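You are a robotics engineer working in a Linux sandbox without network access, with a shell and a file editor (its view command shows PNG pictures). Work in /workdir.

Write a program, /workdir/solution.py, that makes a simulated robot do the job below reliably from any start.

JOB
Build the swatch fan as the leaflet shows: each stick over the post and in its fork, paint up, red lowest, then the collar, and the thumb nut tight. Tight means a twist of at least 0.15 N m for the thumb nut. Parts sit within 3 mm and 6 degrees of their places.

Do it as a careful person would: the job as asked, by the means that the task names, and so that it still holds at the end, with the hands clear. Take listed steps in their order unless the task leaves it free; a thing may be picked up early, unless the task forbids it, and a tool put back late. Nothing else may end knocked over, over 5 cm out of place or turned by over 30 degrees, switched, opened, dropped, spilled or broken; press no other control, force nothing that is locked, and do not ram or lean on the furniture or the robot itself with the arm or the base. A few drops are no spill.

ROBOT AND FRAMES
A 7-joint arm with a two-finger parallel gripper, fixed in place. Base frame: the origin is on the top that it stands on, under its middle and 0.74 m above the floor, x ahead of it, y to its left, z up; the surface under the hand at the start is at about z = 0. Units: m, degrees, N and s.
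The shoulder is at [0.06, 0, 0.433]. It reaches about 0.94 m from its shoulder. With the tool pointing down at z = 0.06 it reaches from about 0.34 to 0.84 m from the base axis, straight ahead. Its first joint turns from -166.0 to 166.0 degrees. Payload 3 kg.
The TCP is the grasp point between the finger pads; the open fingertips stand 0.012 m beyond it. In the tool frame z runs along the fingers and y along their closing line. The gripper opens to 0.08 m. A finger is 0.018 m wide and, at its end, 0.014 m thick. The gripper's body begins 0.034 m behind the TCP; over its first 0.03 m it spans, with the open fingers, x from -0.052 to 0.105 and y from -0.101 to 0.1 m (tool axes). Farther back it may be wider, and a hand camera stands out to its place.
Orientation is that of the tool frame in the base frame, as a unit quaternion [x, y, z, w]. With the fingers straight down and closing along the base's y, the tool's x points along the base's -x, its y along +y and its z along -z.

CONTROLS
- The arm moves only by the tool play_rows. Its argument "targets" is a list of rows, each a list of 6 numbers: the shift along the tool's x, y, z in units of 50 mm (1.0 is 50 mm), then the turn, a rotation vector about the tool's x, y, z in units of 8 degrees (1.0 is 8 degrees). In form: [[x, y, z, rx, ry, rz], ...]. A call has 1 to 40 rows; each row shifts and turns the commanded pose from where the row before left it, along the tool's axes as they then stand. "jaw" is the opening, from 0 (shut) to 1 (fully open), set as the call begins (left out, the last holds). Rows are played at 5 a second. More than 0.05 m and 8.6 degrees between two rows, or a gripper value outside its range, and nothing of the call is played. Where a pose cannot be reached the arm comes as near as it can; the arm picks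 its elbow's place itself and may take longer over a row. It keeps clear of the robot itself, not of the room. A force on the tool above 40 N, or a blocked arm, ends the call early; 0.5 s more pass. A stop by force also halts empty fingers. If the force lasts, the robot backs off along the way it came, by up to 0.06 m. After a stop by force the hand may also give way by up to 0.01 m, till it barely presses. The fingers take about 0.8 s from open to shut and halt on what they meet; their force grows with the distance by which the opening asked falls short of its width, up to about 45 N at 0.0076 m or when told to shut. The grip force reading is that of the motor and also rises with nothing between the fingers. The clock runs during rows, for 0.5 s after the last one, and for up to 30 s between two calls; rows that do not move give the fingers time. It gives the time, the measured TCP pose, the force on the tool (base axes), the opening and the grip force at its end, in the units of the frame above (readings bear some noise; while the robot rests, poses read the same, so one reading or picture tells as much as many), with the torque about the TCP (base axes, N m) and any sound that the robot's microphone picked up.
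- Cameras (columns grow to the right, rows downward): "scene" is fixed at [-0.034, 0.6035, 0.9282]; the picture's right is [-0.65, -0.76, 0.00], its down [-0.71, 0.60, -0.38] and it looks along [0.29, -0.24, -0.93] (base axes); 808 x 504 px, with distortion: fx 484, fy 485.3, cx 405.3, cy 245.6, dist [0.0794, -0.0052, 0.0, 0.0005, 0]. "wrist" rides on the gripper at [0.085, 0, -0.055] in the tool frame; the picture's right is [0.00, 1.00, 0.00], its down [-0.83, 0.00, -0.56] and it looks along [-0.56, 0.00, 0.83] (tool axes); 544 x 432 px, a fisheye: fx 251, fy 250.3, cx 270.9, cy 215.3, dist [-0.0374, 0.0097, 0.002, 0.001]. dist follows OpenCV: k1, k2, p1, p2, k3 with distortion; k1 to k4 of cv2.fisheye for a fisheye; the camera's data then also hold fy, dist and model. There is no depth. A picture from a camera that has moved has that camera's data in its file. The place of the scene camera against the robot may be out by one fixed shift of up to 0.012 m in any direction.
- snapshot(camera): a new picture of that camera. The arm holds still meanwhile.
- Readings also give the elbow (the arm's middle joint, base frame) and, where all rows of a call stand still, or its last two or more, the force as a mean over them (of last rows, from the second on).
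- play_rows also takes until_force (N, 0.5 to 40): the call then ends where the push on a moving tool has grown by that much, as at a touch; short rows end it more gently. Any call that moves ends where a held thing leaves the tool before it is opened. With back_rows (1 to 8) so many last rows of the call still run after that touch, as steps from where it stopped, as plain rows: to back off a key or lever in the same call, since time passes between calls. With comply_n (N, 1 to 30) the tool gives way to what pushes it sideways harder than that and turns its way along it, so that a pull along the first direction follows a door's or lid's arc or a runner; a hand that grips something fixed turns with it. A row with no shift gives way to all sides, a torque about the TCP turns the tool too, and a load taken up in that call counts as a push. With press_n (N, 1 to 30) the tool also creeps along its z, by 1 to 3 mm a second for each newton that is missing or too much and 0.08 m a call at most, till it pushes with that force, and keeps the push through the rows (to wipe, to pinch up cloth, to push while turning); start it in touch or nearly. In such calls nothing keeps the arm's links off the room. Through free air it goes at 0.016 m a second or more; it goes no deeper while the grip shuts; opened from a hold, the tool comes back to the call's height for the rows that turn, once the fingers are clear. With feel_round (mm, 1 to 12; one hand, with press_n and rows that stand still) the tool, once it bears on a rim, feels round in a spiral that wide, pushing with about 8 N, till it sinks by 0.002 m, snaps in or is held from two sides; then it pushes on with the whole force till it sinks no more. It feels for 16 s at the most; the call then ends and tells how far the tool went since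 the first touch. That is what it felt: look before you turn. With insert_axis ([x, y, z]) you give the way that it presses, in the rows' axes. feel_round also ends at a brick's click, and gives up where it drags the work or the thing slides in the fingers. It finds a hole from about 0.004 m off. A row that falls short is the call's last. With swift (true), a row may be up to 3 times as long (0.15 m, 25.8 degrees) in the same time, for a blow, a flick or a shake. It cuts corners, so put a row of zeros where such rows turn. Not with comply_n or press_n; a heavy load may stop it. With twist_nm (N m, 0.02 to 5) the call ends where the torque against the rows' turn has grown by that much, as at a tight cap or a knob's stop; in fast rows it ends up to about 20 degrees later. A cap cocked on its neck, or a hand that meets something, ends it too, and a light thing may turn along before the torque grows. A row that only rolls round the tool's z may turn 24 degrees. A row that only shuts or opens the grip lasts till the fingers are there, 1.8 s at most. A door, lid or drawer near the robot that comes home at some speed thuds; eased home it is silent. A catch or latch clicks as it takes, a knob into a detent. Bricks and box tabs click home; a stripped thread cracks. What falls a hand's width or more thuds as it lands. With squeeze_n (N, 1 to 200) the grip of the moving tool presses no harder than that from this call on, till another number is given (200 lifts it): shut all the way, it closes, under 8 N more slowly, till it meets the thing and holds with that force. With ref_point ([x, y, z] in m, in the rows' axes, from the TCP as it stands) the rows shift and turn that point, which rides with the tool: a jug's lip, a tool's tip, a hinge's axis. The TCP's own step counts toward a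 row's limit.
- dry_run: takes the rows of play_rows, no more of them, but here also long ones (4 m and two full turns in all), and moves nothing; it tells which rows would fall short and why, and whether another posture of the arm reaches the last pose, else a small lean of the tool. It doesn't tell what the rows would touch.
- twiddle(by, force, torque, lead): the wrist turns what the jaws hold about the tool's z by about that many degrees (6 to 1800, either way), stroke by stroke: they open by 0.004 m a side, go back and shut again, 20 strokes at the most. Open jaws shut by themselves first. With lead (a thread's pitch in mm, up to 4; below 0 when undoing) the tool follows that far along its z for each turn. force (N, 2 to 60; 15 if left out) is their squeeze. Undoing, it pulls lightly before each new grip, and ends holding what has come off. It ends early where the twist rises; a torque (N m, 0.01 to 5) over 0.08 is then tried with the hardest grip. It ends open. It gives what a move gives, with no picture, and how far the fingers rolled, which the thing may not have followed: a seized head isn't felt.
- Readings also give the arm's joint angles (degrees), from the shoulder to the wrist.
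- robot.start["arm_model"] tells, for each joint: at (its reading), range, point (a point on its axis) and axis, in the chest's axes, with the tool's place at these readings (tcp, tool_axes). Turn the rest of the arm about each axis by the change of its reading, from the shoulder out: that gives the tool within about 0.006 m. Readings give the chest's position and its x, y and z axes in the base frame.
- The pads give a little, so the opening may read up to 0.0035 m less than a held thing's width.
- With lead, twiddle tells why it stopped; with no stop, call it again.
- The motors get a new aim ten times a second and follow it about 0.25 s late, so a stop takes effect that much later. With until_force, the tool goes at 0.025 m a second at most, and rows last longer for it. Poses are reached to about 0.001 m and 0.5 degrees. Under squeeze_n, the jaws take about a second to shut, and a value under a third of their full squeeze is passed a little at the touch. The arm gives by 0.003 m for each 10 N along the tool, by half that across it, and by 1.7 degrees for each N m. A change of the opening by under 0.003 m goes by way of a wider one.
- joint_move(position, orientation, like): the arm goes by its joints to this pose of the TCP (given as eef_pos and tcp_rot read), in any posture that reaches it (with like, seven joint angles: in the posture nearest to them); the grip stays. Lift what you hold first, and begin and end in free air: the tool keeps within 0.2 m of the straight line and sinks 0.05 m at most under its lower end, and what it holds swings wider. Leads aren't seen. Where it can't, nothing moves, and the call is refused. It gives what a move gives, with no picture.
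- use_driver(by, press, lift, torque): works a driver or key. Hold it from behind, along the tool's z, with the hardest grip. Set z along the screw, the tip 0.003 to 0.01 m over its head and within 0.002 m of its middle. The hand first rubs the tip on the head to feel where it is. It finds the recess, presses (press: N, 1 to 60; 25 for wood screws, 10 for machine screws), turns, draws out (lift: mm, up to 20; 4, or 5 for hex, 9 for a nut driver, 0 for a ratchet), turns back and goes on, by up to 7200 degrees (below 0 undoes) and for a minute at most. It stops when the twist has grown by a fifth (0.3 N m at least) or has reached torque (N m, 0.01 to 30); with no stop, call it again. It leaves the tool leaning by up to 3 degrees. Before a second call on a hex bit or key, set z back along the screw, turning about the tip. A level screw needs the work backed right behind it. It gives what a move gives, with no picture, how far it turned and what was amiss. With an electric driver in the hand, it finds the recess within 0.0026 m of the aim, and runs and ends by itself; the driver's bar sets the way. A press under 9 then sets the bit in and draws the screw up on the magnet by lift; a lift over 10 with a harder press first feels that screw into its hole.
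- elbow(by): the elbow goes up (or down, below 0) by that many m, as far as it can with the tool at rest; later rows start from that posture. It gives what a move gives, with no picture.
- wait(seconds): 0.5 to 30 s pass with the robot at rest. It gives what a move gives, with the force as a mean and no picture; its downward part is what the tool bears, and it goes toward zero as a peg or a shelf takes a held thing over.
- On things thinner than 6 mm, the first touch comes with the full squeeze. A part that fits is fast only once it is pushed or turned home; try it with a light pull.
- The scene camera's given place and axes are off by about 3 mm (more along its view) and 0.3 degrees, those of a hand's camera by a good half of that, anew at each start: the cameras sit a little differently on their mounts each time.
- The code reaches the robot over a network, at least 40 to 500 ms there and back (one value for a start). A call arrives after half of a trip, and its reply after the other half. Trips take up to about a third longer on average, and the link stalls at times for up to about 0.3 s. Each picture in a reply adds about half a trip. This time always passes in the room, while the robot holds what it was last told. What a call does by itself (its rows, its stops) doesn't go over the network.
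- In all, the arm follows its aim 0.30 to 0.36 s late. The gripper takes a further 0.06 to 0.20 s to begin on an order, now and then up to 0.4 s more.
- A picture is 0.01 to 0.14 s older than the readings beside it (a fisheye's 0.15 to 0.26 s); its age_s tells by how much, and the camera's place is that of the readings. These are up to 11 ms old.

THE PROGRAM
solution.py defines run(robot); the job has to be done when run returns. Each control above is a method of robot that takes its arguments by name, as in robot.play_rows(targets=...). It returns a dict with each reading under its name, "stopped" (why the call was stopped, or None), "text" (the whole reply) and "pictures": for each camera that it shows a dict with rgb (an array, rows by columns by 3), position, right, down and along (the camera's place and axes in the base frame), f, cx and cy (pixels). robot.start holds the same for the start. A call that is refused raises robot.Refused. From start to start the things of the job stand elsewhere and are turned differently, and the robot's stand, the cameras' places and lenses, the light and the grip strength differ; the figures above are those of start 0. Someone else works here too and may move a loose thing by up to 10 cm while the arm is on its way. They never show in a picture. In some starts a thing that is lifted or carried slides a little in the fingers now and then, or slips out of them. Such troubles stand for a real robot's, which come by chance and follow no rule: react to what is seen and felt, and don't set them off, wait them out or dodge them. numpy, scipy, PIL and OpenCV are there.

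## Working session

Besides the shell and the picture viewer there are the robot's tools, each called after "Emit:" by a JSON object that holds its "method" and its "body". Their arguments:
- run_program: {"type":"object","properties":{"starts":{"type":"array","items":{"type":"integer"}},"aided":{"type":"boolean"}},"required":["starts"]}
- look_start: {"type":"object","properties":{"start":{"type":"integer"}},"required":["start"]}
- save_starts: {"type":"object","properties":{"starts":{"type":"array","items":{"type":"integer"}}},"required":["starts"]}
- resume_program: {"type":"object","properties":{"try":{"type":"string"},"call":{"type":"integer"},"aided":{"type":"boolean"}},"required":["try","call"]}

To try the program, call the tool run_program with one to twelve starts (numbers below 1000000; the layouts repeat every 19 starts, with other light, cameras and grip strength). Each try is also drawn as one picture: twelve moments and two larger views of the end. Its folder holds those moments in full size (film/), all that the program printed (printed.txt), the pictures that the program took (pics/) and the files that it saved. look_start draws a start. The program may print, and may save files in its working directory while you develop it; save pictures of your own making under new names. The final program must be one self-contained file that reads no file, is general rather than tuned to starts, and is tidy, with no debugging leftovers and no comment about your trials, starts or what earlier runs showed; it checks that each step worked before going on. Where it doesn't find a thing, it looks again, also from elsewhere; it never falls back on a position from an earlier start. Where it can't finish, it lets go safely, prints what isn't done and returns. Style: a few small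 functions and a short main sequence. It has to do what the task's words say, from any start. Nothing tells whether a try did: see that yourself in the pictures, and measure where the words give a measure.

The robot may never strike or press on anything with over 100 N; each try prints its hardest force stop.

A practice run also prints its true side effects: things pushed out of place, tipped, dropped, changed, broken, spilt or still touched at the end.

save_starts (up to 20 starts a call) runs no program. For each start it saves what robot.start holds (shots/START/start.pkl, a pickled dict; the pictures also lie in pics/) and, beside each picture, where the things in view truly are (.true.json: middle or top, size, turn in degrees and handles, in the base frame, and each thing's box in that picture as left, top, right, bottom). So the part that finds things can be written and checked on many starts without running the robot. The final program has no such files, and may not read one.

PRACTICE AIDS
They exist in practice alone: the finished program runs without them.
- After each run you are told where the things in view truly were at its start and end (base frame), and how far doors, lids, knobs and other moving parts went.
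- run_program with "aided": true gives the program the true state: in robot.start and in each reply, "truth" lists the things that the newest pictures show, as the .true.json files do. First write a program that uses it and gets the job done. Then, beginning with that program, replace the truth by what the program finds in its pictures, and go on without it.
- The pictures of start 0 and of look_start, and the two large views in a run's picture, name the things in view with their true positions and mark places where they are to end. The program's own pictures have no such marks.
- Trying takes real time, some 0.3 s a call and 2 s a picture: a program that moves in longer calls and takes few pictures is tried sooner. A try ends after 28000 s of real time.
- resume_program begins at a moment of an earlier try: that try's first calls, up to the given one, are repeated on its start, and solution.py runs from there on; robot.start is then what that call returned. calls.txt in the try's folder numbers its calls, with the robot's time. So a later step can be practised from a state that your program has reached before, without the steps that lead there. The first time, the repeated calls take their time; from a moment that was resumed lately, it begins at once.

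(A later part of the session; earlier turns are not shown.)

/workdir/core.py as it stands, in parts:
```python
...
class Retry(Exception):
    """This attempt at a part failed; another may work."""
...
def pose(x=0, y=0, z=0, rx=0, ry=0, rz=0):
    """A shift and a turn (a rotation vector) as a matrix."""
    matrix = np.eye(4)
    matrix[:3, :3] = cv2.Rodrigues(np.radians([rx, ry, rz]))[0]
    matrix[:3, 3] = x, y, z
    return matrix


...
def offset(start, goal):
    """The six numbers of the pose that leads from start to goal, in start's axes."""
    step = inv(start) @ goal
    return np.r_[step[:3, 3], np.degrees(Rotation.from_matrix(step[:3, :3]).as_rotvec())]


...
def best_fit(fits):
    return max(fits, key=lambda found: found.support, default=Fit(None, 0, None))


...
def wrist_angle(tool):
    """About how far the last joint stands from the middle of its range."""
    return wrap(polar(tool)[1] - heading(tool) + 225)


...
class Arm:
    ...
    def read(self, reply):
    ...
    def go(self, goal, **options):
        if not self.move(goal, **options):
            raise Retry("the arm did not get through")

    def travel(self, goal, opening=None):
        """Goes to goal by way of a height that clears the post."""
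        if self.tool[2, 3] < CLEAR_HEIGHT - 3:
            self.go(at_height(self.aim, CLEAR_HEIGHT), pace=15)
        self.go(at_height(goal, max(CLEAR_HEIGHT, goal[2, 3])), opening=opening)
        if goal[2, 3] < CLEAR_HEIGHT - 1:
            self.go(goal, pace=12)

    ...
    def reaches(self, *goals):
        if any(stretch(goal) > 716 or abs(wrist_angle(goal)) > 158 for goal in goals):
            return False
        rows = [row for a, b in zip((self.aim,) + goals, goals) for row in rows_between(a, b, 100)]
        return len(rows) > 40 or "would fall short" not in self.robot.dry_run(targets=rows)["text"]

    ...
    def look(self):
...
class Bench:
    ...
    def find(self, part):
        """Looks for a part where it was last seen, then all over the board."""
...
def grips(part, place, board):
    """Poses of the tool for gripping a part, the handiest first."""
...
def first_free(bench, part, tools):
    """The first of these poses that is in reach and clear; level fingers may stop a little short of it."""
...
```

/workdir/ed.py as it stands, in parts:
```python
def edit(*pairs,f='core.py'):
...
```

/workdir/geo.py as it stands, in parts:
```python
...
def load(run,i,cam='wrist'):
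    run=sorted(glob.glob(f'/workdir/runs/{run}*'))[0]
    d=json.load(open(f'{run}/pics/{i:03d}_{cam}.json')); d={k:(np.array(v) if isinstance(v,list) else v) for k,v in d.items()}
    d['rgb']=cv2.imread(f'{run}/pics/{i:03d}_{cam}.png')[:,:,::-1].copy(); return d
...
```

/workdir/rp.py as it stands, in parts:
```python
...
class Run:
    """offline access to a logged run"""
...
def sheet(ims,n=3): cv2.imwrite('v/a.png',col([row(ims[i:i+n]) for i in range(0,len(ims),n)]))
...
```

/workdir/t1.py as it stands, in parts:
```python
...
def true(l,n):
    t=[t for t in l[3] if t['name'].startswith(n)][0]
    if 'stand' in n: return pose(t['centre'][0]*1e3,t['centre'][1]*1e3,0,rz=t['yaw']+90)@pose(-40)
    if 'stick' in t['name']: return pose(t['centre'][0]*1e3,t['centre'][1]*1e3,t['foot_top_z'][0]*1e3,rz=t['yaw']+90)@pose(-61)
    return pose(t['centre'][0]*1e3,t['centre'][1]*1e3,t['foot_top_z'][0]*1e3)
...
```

```bash
cd /workdir && for d in runs/017*; do echo "$d lay_down: $(grep -c 'lay_down/lower\|lay_down play.*until' $d/log.txt) comply: $(grep -c comply $d/log.txt) feel: $(grep -c feel_round $d/log.txt) twid: $(grep -c twid $d/log.txt)"; done; sed -n '/^236 /,/^275 /p' runs/017_start38/log.txt | grep -v dry_run | cut -c1-190
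```

```text
runs/017_start38 lay_down: 1 comply: 1 feel: 6 twid: 2
runs/017_start39 lay_down: 1 comply: 1 feel: 6 twid: 2
runs/017_start40 lay_down: 1 comply: 1 feel: 6 twid: 2
runs/017_start41 lay_down: 1 comply: 1 feel: 2 twid: 2
runs/017_start45 lay_down: 1 comply: 1 feel: 5 twid: 3
runs/017_start47 lay_down: 1 comply: 1 feel: 5 twid: 2
runs/017_start52 lay_down: 0 comply: 1 feel: 4 twid: 2
runs/017_start55 lay_down: 0 comply: 1 feel: 6 twid: 2
runs/017_start57 lay_down: 1 comply: 1 feel: 4 twid: 2
runs/017_start60 lay_down: 0 comply: 1 feel: 9 twid: 2
runs/017_start79 lay_down: 0 comply: 1 feel: 6 twid: 2
runs/017_start98 lay_down: 1 comply: 1 feel: 4 twid: 2
236 is_seated/seat_error play 3  t=367 [268.7 440.1 124.4] F [-0.9, 0.5, 0.3] w 30.4  
237 is_seated/seat_error snapshot 
   > track_stand (np.True_, np.float64(0.63), '[ 0.9  0.6 -0.1]')
   > seat_error ('collar', '[0.1 0.  0.2 0.1 0.  0.2]', 'stand', '[ 0.9  0.6  0.   0.   0.  -0.1]')
239 pick/find/look_over play 6 {'jaw': 0.75} t=369 [140.1 367.7 129.2] F [1.1, 0.2, -0.3] w 60.0  
240 pick/find/look_over snapshot 
   > first_free ('thumb nut', 'place', '[-164.9  -70.4    4.7    0.5  -10.2    0. ]', 'tool', '[-166.3  -70.5   20.6    0.    -0.     0. ]')
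242 pick play 4 {'jaw': 0.45} t=371 [104.7 369.7  90.6] F [0.4, 1.2, -0.2] w 36.2  
243 pick play 6  t=373 [106.4 370.2  50.3] F [0.0, 0.0, -0.5] w 36.2  
244 pick snapshot 
   > first_free ('thumb nut', 'place', '[-163.9  -69.8    7.3    2.3  -24.6    0.1]', 'tool', '[-167.2  -70.1   22.6    0.    -0.     0. ]')
246 pick play 4  t=375 [103.5 369.1  43. ] F [0.6, 0.4, 0.0] w 36.2  
247 pick play 11 {'until_force': 3} t=378 [104.1 369.3  22.5] F [-0.8, 0.6, -0.3] w 36.2  
248 pick play 3 {'jaw': 0.0} t=380 [104.1 369.3  22.5] F [-0.3, 0.4, 0.0] w 25.0  
249 pick play 16 {'until_force': 6} t=384 [103.1 370.5 102.1] F [-0.1, 0.5, 0.0] w 25.0  
250 pick snapshot 
   > in_hand ('thumb nut', '[  1.3   0.7 -15.8   2.3 -24.6   0.5]')
   > first_free ('thumb nut', 'place', '[-163.9  -69.8    7.3    2.3  -24.6    0.1]', 'tool', '[-69.6 -70.   21.   -2.6  24.5   0.6]')
252 put_on_post/lay_down play 6  t=387 [200.8 372.3  89.9] F [-1.0, 0.0, 0.4] w 25.0  
253 put_on_post/lay_down play 7  t=389 [200.1 370.3  37.9] F [0.0, -0.6, -0.3] w 25.0  
254 put_on_post/lay_down play 12 {'until_force': 4} t=391 [200.1 369.2  24.4] F [-1.0, 0.2, 1.7] w 25.0 stopped in row 7: the force on the tool changed by as much as was aske 
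255 put_on_post/lay_down play 3  t=392 [200.9 368.4  26.5] F [0.0, -0.4, 0.1] w 25.0  
256 put_on_post/lay_down play 3 {'jaw': 0.44} t=394 [200.9 368.4  26.4] F [0.9, -0.9, -0.6] w 35.0  
257 put_on_post/lay_down play 6  t=396 [212.4 371.5  53.9] F [0.1, 0.2, 0.4] w 35.0  
258 install play 3 {'jaw': 0.56} t=398 [212.4 371.5  53.8] F [1.1, 0.6, 0.1] w 45.3  
259 is_seated/seat_error play 5  t=399 [212.2 372.6  90. ] F [-0.1, 0.4, -0.2] w 45.3  
260 is_seated/seat_error play 6  t=401 [272.  439.4 125.3] F [0.5, -0.2, 0.6] w 45.3  
261 is_seated/seat_error snapshot 
   > track_stand (np.True_, np.float64(0.62), '[ 1.   0.6 -0.2]')
   > seat_error ('thumb nut', '[None]', 'stand', '[ 1.   0.6  0.   0.   0.  -0.2]')
263 pick/find/look_over play 5 {'jaw': 0.75} t=403 [230.1 369.  129.8] F [-0.2, 0.1, -1.1] w 60.0  
264 pick/find/look_over snapshot 
   > first_free ('thumb nut', 'place', '[-73.9 -71.7   7.7  -0.2  -1.4   0. ]', 'tool', '[-74.  -71.7  23.7   0.   -0.    0. ]')
266 pick play 4 {'jaw': 0.45} t=405 [197.5 368.4  92.6] F [-0.4, 0.7, 0.6] w 36.1  
267 pick play 6  t=407 [194.4 367.5  53.9] F [1.2, 0.5, -0.1] w 36.1  
268 pick snapshot 
   > first_free ('thumb nut', 'place', '[-73.9 -71.6   6.5  -0.1   0.3  -0. ]', 'tool', '[-73.8 -71.6  22.5   0.   -0.    0. ]')
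270 pick play 4  t=409 [195.7 368.5  42. ] F [-0.3, -0.1, -0.1] w 36.1  
271 pick play 10 {'until_force': 3} t=412 [195.5 368.6  21.7] F [-0.5, 0.1, 0.3] w 36.1  
272 pick play 3 {'jaw': 0.0} t=414 [195.5 368.6  21.7] F [-0.1, -0.6, 0.8] w 25.1  
273 pick play 7 {'until_force': 6} t=416 [196.2 368.3  52.9] F [-0.4, -0.5, -1.4] w 25.1  
274 pick snapshot 
   > in_hand ('thumb nut', '[  0.9   0.7 -15.3  -0.2   0.5  -0.1]')
275 put_on_post/hover play 5  t=418 [195.8 368.5  91.4] F [0.4, -0.2, -0.2] w 25.1  
```

```bash
cd /workdir && ls runs/017_start55 runs/017_start55/film; ls runs | tail -30; cat start0/pics/*.true.json 2>/dev/null | head -50; ls shots/* | head
```

```text
runs/017_start55:
calls.txt
film
film.png
log.pkl
log.txt
pics
printed.txt
solution.py
sup.pkl

runs/017_start55/film:
00_0s.png
01_26s.png
02_52s.png
03_74s.png
04_101s.png
05_129s.png
06_155s.png
07_195s.png
08_244s.png
09_310s.png
10_397s.png
11_553s.png
013_start26
013_start27
013_start29
013_start30
013_start32
013_start33
013_start34
013_start35
013_start36
013_start37
014_start29
015_start22
015_start24
015_start33
015_start34
015_start36
015_start37
016_start22
017_start38
017_start39
017_start40
017_start41
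017_start45
017_start47
017_start52
017_start55
017_start57
017_start60
017_start79
017_start98
shots/0:
pics
start.pkl

shots/1:
pics
start.pkl

shots/10:
pics
```

View /workdir/runs/017_start55/film.png

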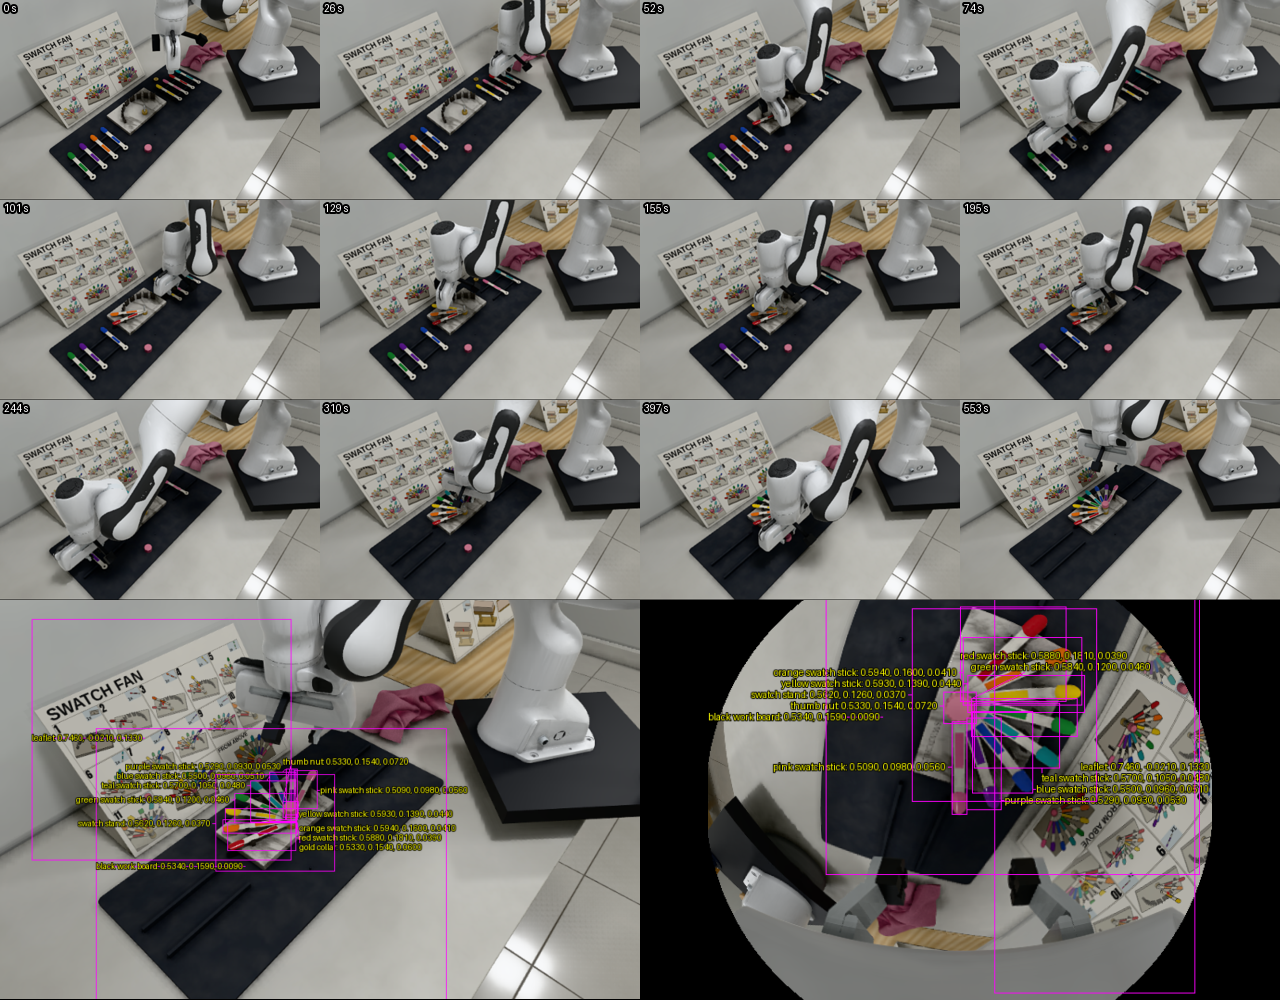

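```bash
cd /workdir && ls shots/0/pics; python3 -c "
import json
d=json.load(open([f for f in __import__('glob').glob('shots/0/pics/*scene.true.json')][0]))
print(json.dumps(d)[:3500])"
```

```text
000_scene.json
000_scene.png
000_scene.true.json
000_wrist.json
000_wrist.png
000_wrist.true.json
{"time_s": 0.0, "things": [{"name": "red swatch stick", "centre": [0.276, 0.193, 0.021], "size": [0.018, 0.14, 0.005], "yaw": -90.0, "tilt": 0, "foot_top_z": [0.018, 0.023], "box": [429, 168, 476, 215]}, {"name": "orange swatch stick", "centre": [0.276, 0.641, 0.021], "size": [0.018, 0.14, 0.005], "yaw": -90.0, "tilt": 0, "foot_top_z": [0.018, 0.023], "box": [254, 300, 302, 359]}, {"name": "yellow swatch stick", "centre": [0.276, 0.285, 0.021], "size": [0.018, 0.14, 0.005], "yaw": -90.0, "tilt": 0, "foot_top_z": [0.018, 0.023], "box": [396, 193, 443, 242]}, {"name": "green swatch stick", "centre": [0.276, 0.733, 0.021], "size": [0.018, 0.14, 0.005], "yaw": -90.0, "tilt": 0, "foot_top_z": [0.018, 0.023], "box": [212, 332, 260, 394]}, {"name": "teal swatch stick", "centre": [0.276, 0.147, 0.021], "size": [0.018, 0.14, 0.005], "yaw": -90.0, "tilt": 0, "foot_top_z": [0.018, 0.023], "box": [444, 157, 492, 202]}, {"name": "blue swatch stick", "centre": [0.276, 0.595, 0.021], "size": [0.018, 0.14, 0.005], "yaw": -90.0, "tilt": 0, "foot_top_z": [0.018, 0.023], "box": [274, 285, 322, 342]}, {"name": "purple swatch stick", "centre": [0.276, 0.687, 0.021], "size": [0.018, 0.14, 0.005], "yaw": -90.0, "tilt": 0, "foot_top_z": [0.018, 0.023], "box": [233, 315, 282, 376]}, {"name": "pink swatch stick", "centre": [0.276, 0.239, 0.021], "size": [0.018, 0.14, 0.005], "yaw": -90.0, "tilt": 0, "foot_top_z": [0.018, 0.023], "box": [413, 180, 460, 229]}, {"name": "gold collar", "centre": [0.142, 0.637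, 0.01], "size": [0.022, 0.022, 0.008], "yaw": -76.0, "tilt": 0, "foot_top_z": [0.006, 0.014], "box": [316, 377, 329, 390]}, {"name": "thumb nut", "centre": [0.104, 0.369, 0.013], "size": [0.026, 0.026, 0.017], "yaw": -5.0, "tilt": 22, "foot_top_z": [0.0, 0.026], "box": [437, 298, 453, 312]}, {"name": "leaflet", "centre": [0.539, 0.405, 0.133], "size": [0.42, 0.193, 0.265], "yaw": -89.0, "tilt": 0, "foot_top_z": [0.0, 0.265], "box": [133, 21, 399, 260]}, {"name": "swatch stand", "centre": [0.31, 0.44, 0.037], "size": [0.21, 0.13, 0.062], "yaw": -90.0, "tilt": 0, "foot_top_z": [0.006, 0.068], "box": [288, 199, 410, 309]}, {"name": "black work board", "centre": [0.265, 0.44, 0.009], "size": [0.66, 0.31, 0.018], "yaw": -90.0, "tilt": 0, "foot_top_z": [0.0, 0.018], "box": [178, 131, 516, 451]}, {"name": "pink towel", "centre": [0.312, -0.029, 0.027], "corners": [[0.232, -0.116, 0.006], [0.302, -0.136, 0.012], [0.368, 0.084, 0.003], [0.26, 0.063, 0.003]], "top_z": 0.073, "own_corners": [[0.26, 0.063, 0.003], [0.349, -0.032, 0.003], [0.232, -0.116, 0.006], [0.368, 0.084, 0.003]], "lies_open": 0.21, "box": [458, 91, 566, 166]}]}
```

```bash
cd /workdir && for r in 017_start60 017_start47 017_start55 012_start20; do echo "== $r"; grep -v dry_run runs/$r/log.txt | grep -B4 -A8 -E "left the tool|w 0\.[0-9] " | cut -c1-170 | head -24; done
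```

```text
== 017_start60
100 pick play 3 {'jaw': 0.0} t=191 [ 682.5 -255.6   27.6] F [-0.6, 0.0, -0.4] w 11.1  
101 pick play 7 {'until_force': 6} t=194 [ 682.6 -255.6   59.1] F [-0.7, -0.2, -0.6] w 11.1  
102 pick snapshot 
   > in_hand ('green stick', '[-40.6  -1.   -8.1   0.1   0.    0.1]')
103 put_on_post/hover play 5  t=196 [ 682.  -255.8   91.7] F [0.7, 0.8, -0.8] w 0.0  
104 let_go play 3 {'jaw': 0.12} t=198 [ 682.  -255.8   91.6] F [-0.1, -0.5, -0.5] w 10.0  
105 let_go play 4  t=200 [ 682.2 -255.   117.4] F [-0.4, -0.3, -0.2] w 10.0  
106 is_seated/seat_error play 11  t=203 [ 398.2 -314.1  104.5] F [0.0, -0.3, -0.4] w 10.0  
107 is_seated/seat_error snapshot 
   > track_stand (np.True_, np.float64(0.65), '[ 0.8  4.8 -0.2]')
   > seat_error ('green stick', '[None]', 'stand', '[ 0.8  4.8  0.   0.   0.  -0.2]')
109 pick/find/look_over play 10 {'jaw': 0.75} t=207 [ 681.1 -311.8  128.9] F [-1.4, 0.3, 0.2] w 60.3  
110 pick/find/look_over snapshot 
== 017_start47
274 pick play 7 {'until_force': 6} t=429 [219.5 260.5  51.8] F [0.1, 0.5, 0.1] w 25.0  
275 pick snapshot 
   > in_hand ('thumb nut', '[  0.1  -1.  -14.8  -0.3   0.   -0.1]')
276 put_on_post/hover play 5  t=431 [219.8 259.8  91. ] F [-0.4, 1.0, 0.1] w 25.0  
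277 put_on_post/hover play 25  t=434 [265.6 352.6  92.1] F [-0.1, 0.4, 1.9] w 0.2 stopped in row 12: the held thing left the tool; the commanded pose is 
278 let_go play 3 {'jaw': 0.13} t=436 [265.6 352.3  92. ] F [0.0, -0.4, 0.9] w 9.9  
279 let_go play 4  t=438 [265.5 353.3 117.7] F [-0.2, -0.1, -0.4] w 9.9  
280 is_seated/seat_error play 12  t=441 [322.1 488.8 124.8] F [-0.7, 1.1, -0.4] w 9.9  
281 is_seated/seat_error snapshot 
   > track_stand (np.True_, np.float64(0.69), '[ 1.3 -0.7 -0.3]')
   > seat_error ('thumb nut', '[None]', 'stand', '[ 1.3 -0.7  0.   0.   0.  -0.3]')
283 pick/find/look_over play 9 {'jaw': 0.75} t=444 [253.7 258.3 130. ] F [0.1, 0.1, -0.3] w 59.9  
284 pick/find/look_over snapshot 
== 017_start55
220 pick play 3 {'jaw': 0.0} t=330 [480.6 -55.6  21.1] F [-0.5, -0.5, -0.4] w 20.4  
221 pick play 7 {'until_force': 6} t=332 [480.7 -56.1  50.9] F [-0.2, -0.5, -1.4] w 20.4  
222 pick snapshot 
   > in_hand ('collar', '[ -0.2  -1.4 -14.4   0.3   0.8   0. ]')
223 put_on_post/hover play 5  t=335 [480.8 -56.5  90.7] F [0.6, 0.2, -0.4] w 0.0 stopped in row 5: the held thing left the tool; the commanded pose is  
224 let_go play 3 {'jaw': 0.12} t=336 [480.8 -56.5  90.7] F [-0.2, -0.1, 0.5] w 9.9  
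225 let_go play 4  t=338 [480.8 -57.  117.4] F [-0.1, 0.2, 0.1] w 9.9  
226 is_seated/seat_error play 8  t=340 [538.3 155.6 125.2] F [-0.7, -0.2, -0.6] w 9.9  
227 is_seated/seat_error snapshot 
   > track_stand (np.True_, np.float64(0.69), '[-0.9  1.4 -0.3]')
   > seat_error ('collar', '[None]', 'stand', '[-0.9  1.4  0.   0.   0.  -0.3]')
229 pick/find/look_over play 8 {'jaw': 0.75} t=343 [481.6 -55.8 131. ] F [1.0, 0.1, 0.1] w 59.8  
230 pick/find/look_over snapshot 
== 012_start20
72 pick play 3 {'jaw': 0.0} t=138 [304.6 335.4  27.6] F [0.5, -0.1, 0.1] w 10.6  
73 pick play 7 {'until_force': 6} t=141 [304.1 336.4  56.7] F [0.0, -0.1, -1.4] w 10.6  
74 pick snapshot 
   > in_hand ('yellow stick', '[-40.2   0.7  -8.8   0.2   0.1   0.1]')
75 put_on_post/hover play 5  t=144 [303.6 335.4  90.9] F [0.8, 0.4, 0.4] w 0.1  
76 let_go play 3 {'jaw': 0.13} t=146 [303.6 335.4  90.9] F [-0.3, -0.2, 0.0] w 9.9  
77 let_go play 4  t=148 [303.2 335.3 117.4] F [-0.1, -1.6, 0.3] w 9.9  
78 is_seated/seat_error play 7  t=150 [357.5 513.9 103.4] F [-0.4, 0.6, 0.1] w 9.9  
79 is_seated/seat_error snapshot 
   > seat_error ('yellow stick', '[None]', 'stand', '[-0.2  0.8  0.   0.   0.  -0.2]')
81 pick/find/look_over play 7 {'jaw': 0.75} t=154 [360.2 334.6 131.1] F [-0.7, 0.3, 0.4] w 59.4  
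82 pick/find/look_over snapshot 
   > first_free ('yellow stick', 'place', '[ -59.9 -153.2   18.9   -0.     1.2   -0.4]', 'tool', '[ -19.7 -153.5   27.2   -0.     1.2   -0.4]')
```

```bash
cd /workdir && awk 'length>120{print FILENAME": "FNR": "length}' core.py; python3 -m pyflakes core.py 2>&1 | head; wc core.py; cat rp.py | head -50; cat ed.py
```

```text
core.py: 397: 122
core.py: 701: 123
python3.13: No module named pyflakes
  805  4688 36674 core.py
import pickle,glob,sys,time
import core
from core import *
np.set_printoptions(suppress=True,linewidth=200,precision=2)
class Run:
    """offline access to a logged run"""
    def __init__(s,name):
        s.dir=sorted(glob.glob(f'runs/{name}*'))[0];s.log=pickle.load(open(s.dir+'/log.pkl','rb'));s.start=s.log[0][2];s.i=0
        s.arm=Arm(s);s.bench=Bench(s.arm);s.pics=[i for i,l in enumerate(s.log) if l[0]=='snapshot' and l[1]['camera']=='wrist']
        s.txt={int(l.split()[0]):l for l in open(s.dir+'/log.txt') if l[0].isdigit()}
        c=[i for i in s.pics if 'calibrate' in s.txt[i]]
        if glob.glob(s.dir+'/state.pkl'): s.bench.board,s.bench.stand,s.arm.mount=pickle.load(open(s.dir+'/state.pkl','rb'))
        elif c:
            v=s.view([i for i in s.pics if i<c[0]][-1]);s.bench.board=match_board(v)[1];S=s.bench.find_stand(v)
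            f=fit([s.view(i) for i in c[-5:]],STAND_OUTLINE,GOLD,getattr(S,'frame',S),(9,9,0,0,0,3),(16,12,8,4,2,1.5),mount_slack=(3,3,3,.1,.1,.1));s.bench.stand=f.frame;s.arm.mount=f.mount
    def snapshot(s,camera): return s.log[s.i][2]
    def view(s,i):
        s.i=i;s.arm.held=None;s.arm.read([r for _,_,r in s.log[:i] if 'eef_pos' in r][-1]);return s.arm.look()
def draw(v,items=(),s=4,pad=15,full=False):
    im=cv2.resize(np.clip(255*(v.rgb/255)**.75,0,255).astype(np.uint8)[:,:,::-1],None,fx=s,fy=s,interpolation=cv2.INTER_CUBIC);A=[]
    cs=cv2.findContours(cv2.resize(np.uint8(v.usable),None,fx=s,fy=s),cv2.RETR_LIST,cv2.CHAIN_APPROX_SIMPLE)[0];cv2.drawContours(im,cs,-1,(255,255,0),1)
    for o,h,T in items:
        P,n,f,_=v.edges(o,h,T,np.eye(4),2);uv=v.project(apply(T,P));A.append(uv)
        for p,q in zip(uv,f):
            cv2.circle(im,tuple(np.int32((p+.5)*s)),1,(255,0,255),-1)
            if np.isfinite(q[0]):cv2.circle(im,tuple(np.int32((q+.5)*s)),1,(0,255,0),-1)
    if full or not A: return im[::-1,::-1]
    A=np.vstack(A);lo=(np.maximum(A.min(0)-pad,0)*s).astype(int);hi=((A.max(0)+pad)*s).astype(int)
    return im[lo[1]:hi[1],lo[0]:hi[0]][::-1,::-1]
def row(ims):
    h=max(i.shape[0] for i in ims);return np.hstack([np.pad(i,((0,h-i.shape[0]),(0,4),(0,0))) for i in ims])
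def col(ims):
    w=max(i.shape[1] for i in ims);return np.vstack([np.pad(i,((0,4),(0,w-i.shape[1]),(0,0))) for i in ims])
def sheet(ims,n=3): cv2.imwrite('v/a.png',col([row(ims[i:i+n]) for i in range(0,len(ims),n)]))
P={p.name.split()[0]:p for p in PARTS}
if __name__=='__main__':
    r=Run(sys.argv[1]);ims=[]
    for i in sys.argv[2:]:
        im=np.ascontiguousarray(r.log[int(i)][2]['pictures']['wrist']['rgb'][::-1,::-1,::-1]);cv2.putText(im,i,(5,20),0,.6,(0,255,255),2);ims.append(im)
    sheet(ims)
def edit(*pairs,f='core.py'):
    s=open(f).read()
    for a,b in zip(pairs[::2],pairs[1::2]):
        if isinstance(a,tuple):
            assert s.count(a[0])==1,a;i=s.index(a[0]);j=s.index(a[1],i+1) if a[1] else len(s);s=s[:i]+b+s[j:]
        else:
            assert s.count(a)==1,(s.count(a),a);s=s.replace(a,b)
    open(f,'w').write(s)
```

```bash
cd /workdir && for x in "57 104" "39 126" "98 102" "38 105" "45 101"; do set -- $x; echo "== $1"; sed -n "/^$(($2-5)) /,/^$(($2+9)) /p" runs/017_start$1/log.txt | grep -E "in_hand|seat_err.*\(|feel|sank|touch_post.*row" | cut -c1-150; done; cat > /tmp/a.py <<'E'
import sys; sys.path.insert(0,'/workdir')
from rp import *
ims=[]
for s,i in ((57,104),(39,126),(98,102),(38,105),(45,101),(52,101)):
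    r=Run(f'017_start{s}')
    im=np.ascontiguousarray(r.log[i][2]['pictures']['wrist']['rgb'][::-1,::-1,::-1][60:400,120:420]);im=cv2.resize(im,None,fx=1.5,fy=1.5);cv2.putText(im,f'{s}/{i}',(5,20),0,.6,(0,255,255),2);ims.append(im)
sheet(ims)
E
python3 /tmp/a.py
```

```text
== 57
   > in_hand ('green stick', '[-40.5  -0.1  -9.1   0.   -0.5   0.1]')
   > in_hand ('green stick', '[-40.5  -0.1  -9.1   0.   -0.5   0.1]')
   > seat_error ('green stick', '[-0.7 -0.1 -2.4 -0.8  0.2  1.1]', 'stand', '[ 3.7  0.1  0.   0.   0.  -0.2]')
== 39
   > in_hand ('green stick', '[-40.2  -0.4  -6.8  -0.2   0.4  -0.1]')
   > in_hand ('green stick', '[-40.2  -0.4  -6.8  -0.2   0.4  -0.1]')
128 put_on_post/slip_over/touch_post play 13 {'until_force': 3} t=229 [359.8 497.3  75.3] F [-0.5, -0.7, 0.3] w 10.9 stopped in row 5: the force on th
129 put_on_post/slip_over play 5 {'press_n': 3, 'feel_round': 2.5} t=235 [359.4 496.7  55.5] F [0.3, 0.1, 0.7] w 10.9 stopped in row 5: it sank and be
== 98
   > in_hand ('green stick', '[-39.2   0.1  -7.5  -0.1   0.5   0.5]')
   > in_hand ('green stick', '[-39.2   0.1  -7.5  -0.1   0.5   0.5]')
   > seat_error ('green stick', '[ 0.   0.3 -0.8 -0.   0.3  0.4]', 'stand', '[ 0.   0.9  0.   0.   0.  -0. ]')
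== 38
   > in_hand ('green stick', '[-40.3   0.7  -5.8  -0.2   0.8  -0.1]')
   > in_hand ('green stick', '[-40.1   0.9  -6.2  -0.2   0.6  -0.1]')
107 put_on_post/slip_over/touch_post play 13 {'until_force': 3} t=177 [311.1 448.   76.4] F [0.4, 0.2, 0.6] w 11.2 stopped in row 3: the force on the 
108 put_on_post/slip_over play 5 {'press_n': 3, 'feel_round': 2.5} t=185 [308.9 447.1  55.6] F [-0.8, -0.2, 0.8] w 11.2 stopped in row 5: it sank and 
== 45
   > in_hand ('green stick', '[-39.2   0.8  -9.2  -2.9  -0.6  -0.2]')
   > in_hand ('green stick', '[-39.8   0.8  -8.3  -2.8  -1.4  -0.1]')
103 put_on_post/slip_over/touch_post play 12 {'until_force': 3} t=159 [603.5  97.1  75.1] F [-0.2, 0.1, 0.4] w 10.9 stopped in row 6: the force on the
104 put_on_post/slip_over play 5 {'press_n': 3, 'feel_round': 2.5} t=166 [605.2  97.1  55.1] F [-0.2, -0.3, 0.4] w 10.9 stopped in row 5: it sank and 
```

View /workdir/v/a.png

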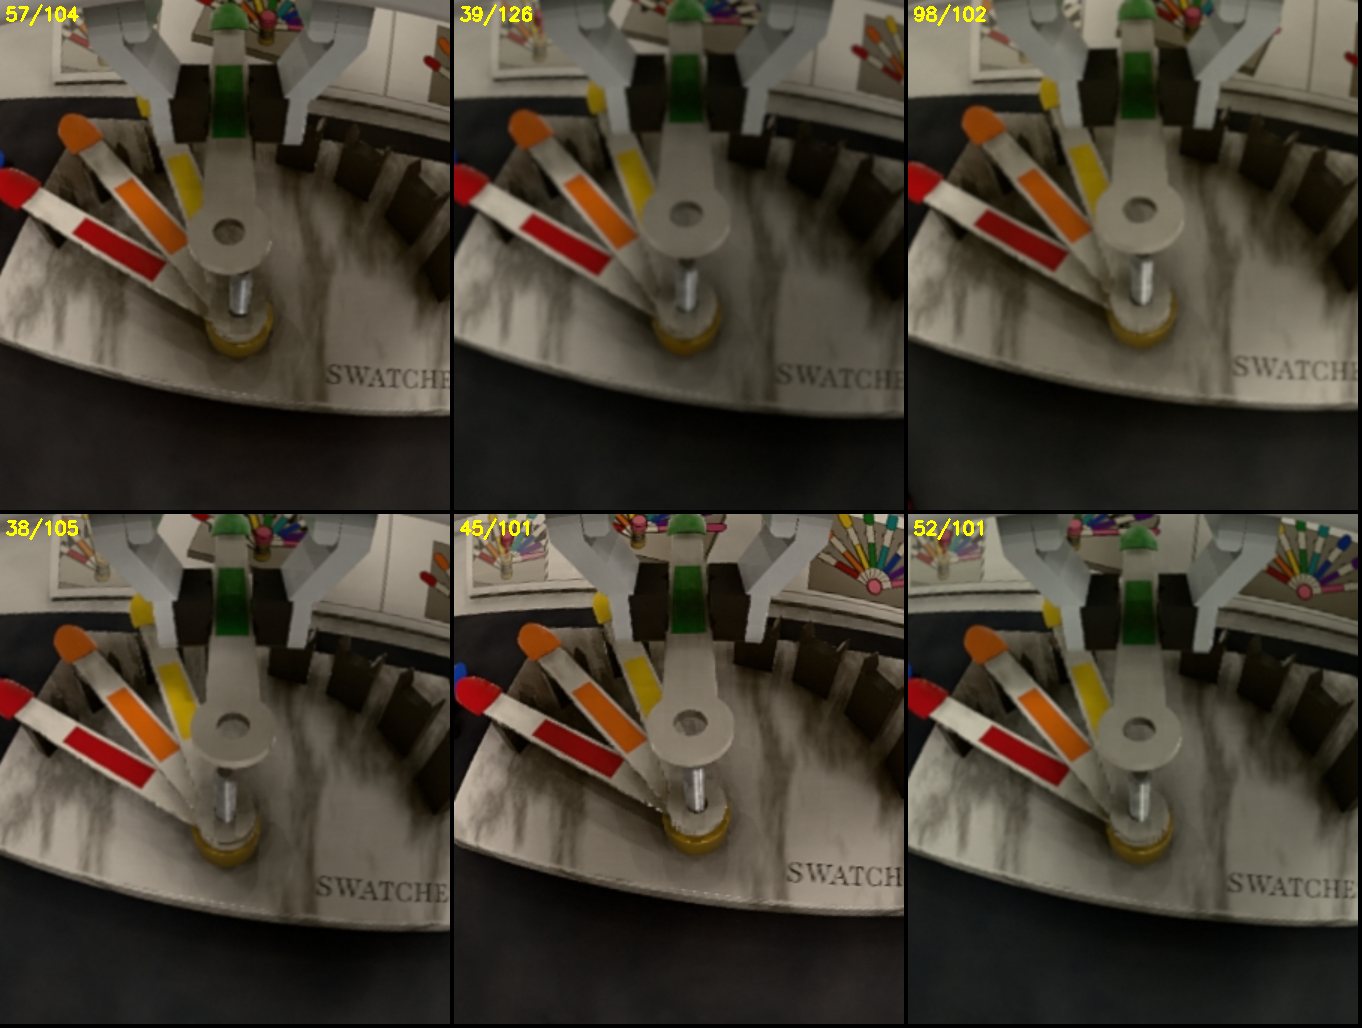

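```bash
cd /workdir && python3 - <<'E'
import pickle,glob,collections
S=collections.defaultdict(list)
for a in ('012','013','015','017'):
  for d in glob.glob(f'runs/{a}*'):
    try: D=pickle.load(open(d+'/sup.pkl','rb'))
    except Exception: continue
    for k,v in D.items(): S[k]+=[(s,d[5:8]+'_'+d[14:],i) for s,i in v]
for k in ('seat_error stick','seat_error collar','seat_error nut'):
    v=sorted(S[k]);print(k,len(v),*['%.2f@%s/%d'%x for x in v if .2<x[0]<.52])
E
grep -h "seat_error (" runs/01[237]*/log.txt | grep stick | grep -v None | python3 -c "
import sys,re,numpy as np
E=np.array([[float(x) for x in re.search(r\"'\[([^]]*)\]'\",l).group(1).split()] for l in sys.stdin])
a=np.linalg.norm(E[:,:3]/(2,2,5),axis=1);b=np.linalg.norm(E[:,3:],axis=1)
print(len(E),np.sort(a)[-10:].round(2),np.sort(b)[-10:].round(2))"
```

```text
seat_error stick 196 0.21@017_47/115 0.22@017_60/107 0.24@017_41/161 0.46@017_57/301 0.49@017_39/298 0.50@017_55/285 0.50@017_55/287 0.50@017_98/311
seat_error collar 15 0.23@017_98/220 0.25@017_55/227 0.25@017_98/248
seat_error nut 30
336 [0.8  0.81 0.82 0.83 0.84 0.84 0.85 0.85 0.86 0.98] [2.17 2.19 2.27 2.3  2.32 2.37 2.37 2.4  2.45 2.69]
```

```bash
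cd /workdir && grep "seat_error (" runs/01[237]*/log.txt | grep stick | grep -v None | python3 -c "
import sys,re,numpy as np
L=list(sys.stdin)
E=np.array([[float(x) for x in re.search(r\"'\[([^]]*)\]'\",l).group(1).split()] for l in L])
a=np.linalg.norm(E[:,:3]/(2,2,5),axis=1);b=np.linalg.norm(E[:,3:],axis=1)
print(E.mean(0).round(2),E.std(0).round(2))
for i in sorted(set(np.argsort(a)[-6:])|set(np.argsort(b)[-8:])): print(L[i][5:16],L[i].split(\"'\")[1],E[i],a[i].round(2),b[i].round(2))"
grep -h "seat_error (" runs/01[237]*/log.txt | grep -E "nut|collar" | grep -v None | python3 -c "
import sys,re,numpy as np
L=list(sys.stdin)
for n in ('collar','nut'):
  E=np.array([[float(x) for x in re.search(r\"'\[([^]]*)\]'\",l).group(1).split()] for l in L if n in l])
  print(n,np.sort(E[:,2]), abs(E[:,:2]).max(0))"
```

```text
[-0.2  -0.02  0.1  -0.21 -0.1   0.51] [0.52 0.37 0.84 0.53 0.42 0.53]
017_start39 teal stick [-1.6 -0.1 -1.4 -1.6 -0.2  1.2] 0.85 2.01
017_start40 pink stick [-1.6  0.4 -0.9 -1.6 -0.5  2.1] 0.84 2.69
017_start52 purple stick [-1.5  0.6 -1.4 -1.5 -0.8  1.5] 0.85 2.27
017_start57 red stick [-1.2  0.3 -0.5 -1.2 -0.5  1.9] 0.63 2.3
017_start60 teal stick [-1.4  0.5 -0.2 -1.5 -0.5  1.7] 0.74 2.32
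017_start60 purple stick [-1.4 -0.3 -0.5 -1.4 -0.2  1.9] 0.72 2.37
017_start79 teal stick [-1.6 -0.3 -0.2 -1.6 -0.8  1.6] 0.81 2.4
017_start79 blue stick [-1.6 -0.5 -0.5 -1.6 -0.9  1.5] 0.84 2.37
017_start98 green stick [-1.3 -0.  -2.8 -1.5  0.   1.6] 0.86 2.19
017_start98 teal stick [-1.8 -0.4 -1.6 -1.9 -0.4  1.5] 0.98 2.45
collar [-1.4 -1.3 -1.  -0.8 -0.7 -0.7 -0.5 -0.5 -0.4 -0.4 -0.1 -0.1 -0.1  0.1
  0.2  0.3  0.3  0.4  0.4  0.4  0.4  0.4  0.5  0.6  0.7  0.7  0.9  1.1
  1.1  1.3] [0.1 0.5]
nut [-4.4 -4.4 -4.3 -4.3 -4.1 -4.1 -3.8 -3.5 -3.5 -3.4 -3.4 -3.3 -3.3 -3.3
 -3.2 -3.1 -3.1 -3.1 -3.1 -3.  -3.  -3.  -3.  -2.9 -2.9 -2.9 -2.9 -2.9
 -2.9 -2.8 -1.2 -1.1 -1.1 -1.  -1.  -0.8 -0.2 -0.1  0.  -0.  -0.   0.
  0.1  0.1  0.1  0.2  0.2  0.2  0.2  0.2  0.3  0.3  0.3  0.3  0.5  0.5
  0.5  0.5  0.6  0.8] [0.2 0.3]
```

```bash
cd /workdir && cp core.py /tmp/core_017.py && python3 - <<'E'
from ed import edit
edit(
'''            self.read(self.robot.joint_move(
                position=(free[:3, 3] / 1000).tolist(), orientation=Rotation.from_matrix(free[:3, :3]).as_quat().tolist(),
                like=[float(polar(free)[1]), 0, 0, 130, 0, 40, float(wrist_angle(free)) - 45]))
''','''            turn = Rotation.from_matrix(free[:3, :3]).as_quat().tolist()
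            posture = [float(polar(free)[1]), 0, 0, 130, 0, 40, float(wrist_angle(free)) - 45]
            self.read(self.robot.joint_move(position=metres(free), orientation=turn, like=posture))
''',
'''def wrap(angle):''','''def metres(frame):
    return (frame[:3, 3] / 1000).tolist()


def wrap(angle):''',
'''ref_point=(grip[:3, 3] / 1000).tolist())''','''ref_point=metres(grip))''',
('def pick(bench, part):','    arm.go(tool @ pose(z=-20), pace=8)'),
'''def approach(bench, part):
    """Brings the open fingers just over a part, looking again from there; gives the pose for gripping it."""
    arm = bench.arm
    bench.find(part)
    for looks in range(3):
        place = bench.places[part.name]
        tool = first_free(bench, part, grips(part, place, bench.board))
        if looks and norm(offset(tool @ pose(z=-30), arm.aim)) < 8:
            break
        arm.travel(tool @ pose(z=-30), opening=part.width + 10)
        view = arm.look()
        found = best_fit(fit_part(view, part, pose(z=z) @ place, 1) for z in (0, -6, 6, -14, 14))
        if found.support < 0.5:
            raise Retry("it is no longer where it was")
        bench.places[part.name] = found.frame
    return tool


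def pick(bench, part):
    """Grips a part and lifts it; gives its pose in the tool frame."""
    arm, tool = bench.arm, approach(bench, part)
    place = bench.places[part.name]
''',
'if found.support < 0.45:','if found.support < 0.38:',
'''    return error is not None and norm(error[0] / (2, 2, 5)) < 1 and norm(error[1]) < 3
''','''    return error is not None and (abs(error) < [(3, 3, 5), (3, 3, 3)]).all()
''',
'def inspect(bench):','def check_fan(bench):','        inspect(bench)','        check_fan(bench)',
'''def polar(tool):
''','''def polar(tool):
    """The tool's radius, azimuth and height round the shoulder."""
''',
'''def fit_part(view, part, place, slack):
''','''def fit_part(view, part, place, slack):
    """Fits a loose part that lies within about slack of this place."""
''',
'''    def read(self, reply):
''','''    def read(self, reply):
        """Takes over a reply's readings, and notices when the held part is gone."""
''',
'''    def go(self, goal, **options):
''','''    def go(self, goal, **options):
        """A move that has to arrive."""
''',
'''    def reaches(self, *goals):
''','''    def reaches(self, *goals):
        """Whether the arm can go through these poses from where it is."""
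''',
'''    def look(self):
''','''    def look(self):
        """A view from the hand's camera, with the hand itself left out."""
''',
'TIGHT = 0.25\n','TIGHT = 0.25  # N m\n',
)
E
awk 'length>120{print FILENAME": "FNR": "length}' core.py; python3 -c "import core"; cp core.py solution.py; wc solution.py; grep -n "print\|open(\|import" solution.py
```

```text
  822  4790 37382 solution.py
8:from collections import namedtuple
9:from itertools import permutations, product
11:import cv2
12:import numpy as np
13:from numpy.linalg import inv, norm
14:from scipy.ndimage import gaussian_filter1d
15:from scipy.spatial.transform import Rotation
765:            print(f"{part.name}: {trouble}; trying again")
817:        print("The fan is built and the thumb nut is tight.")
821:        print(f"Stopped: {trouble}. Not done: {', '.join(steps[len(bench.done):])}.")
```

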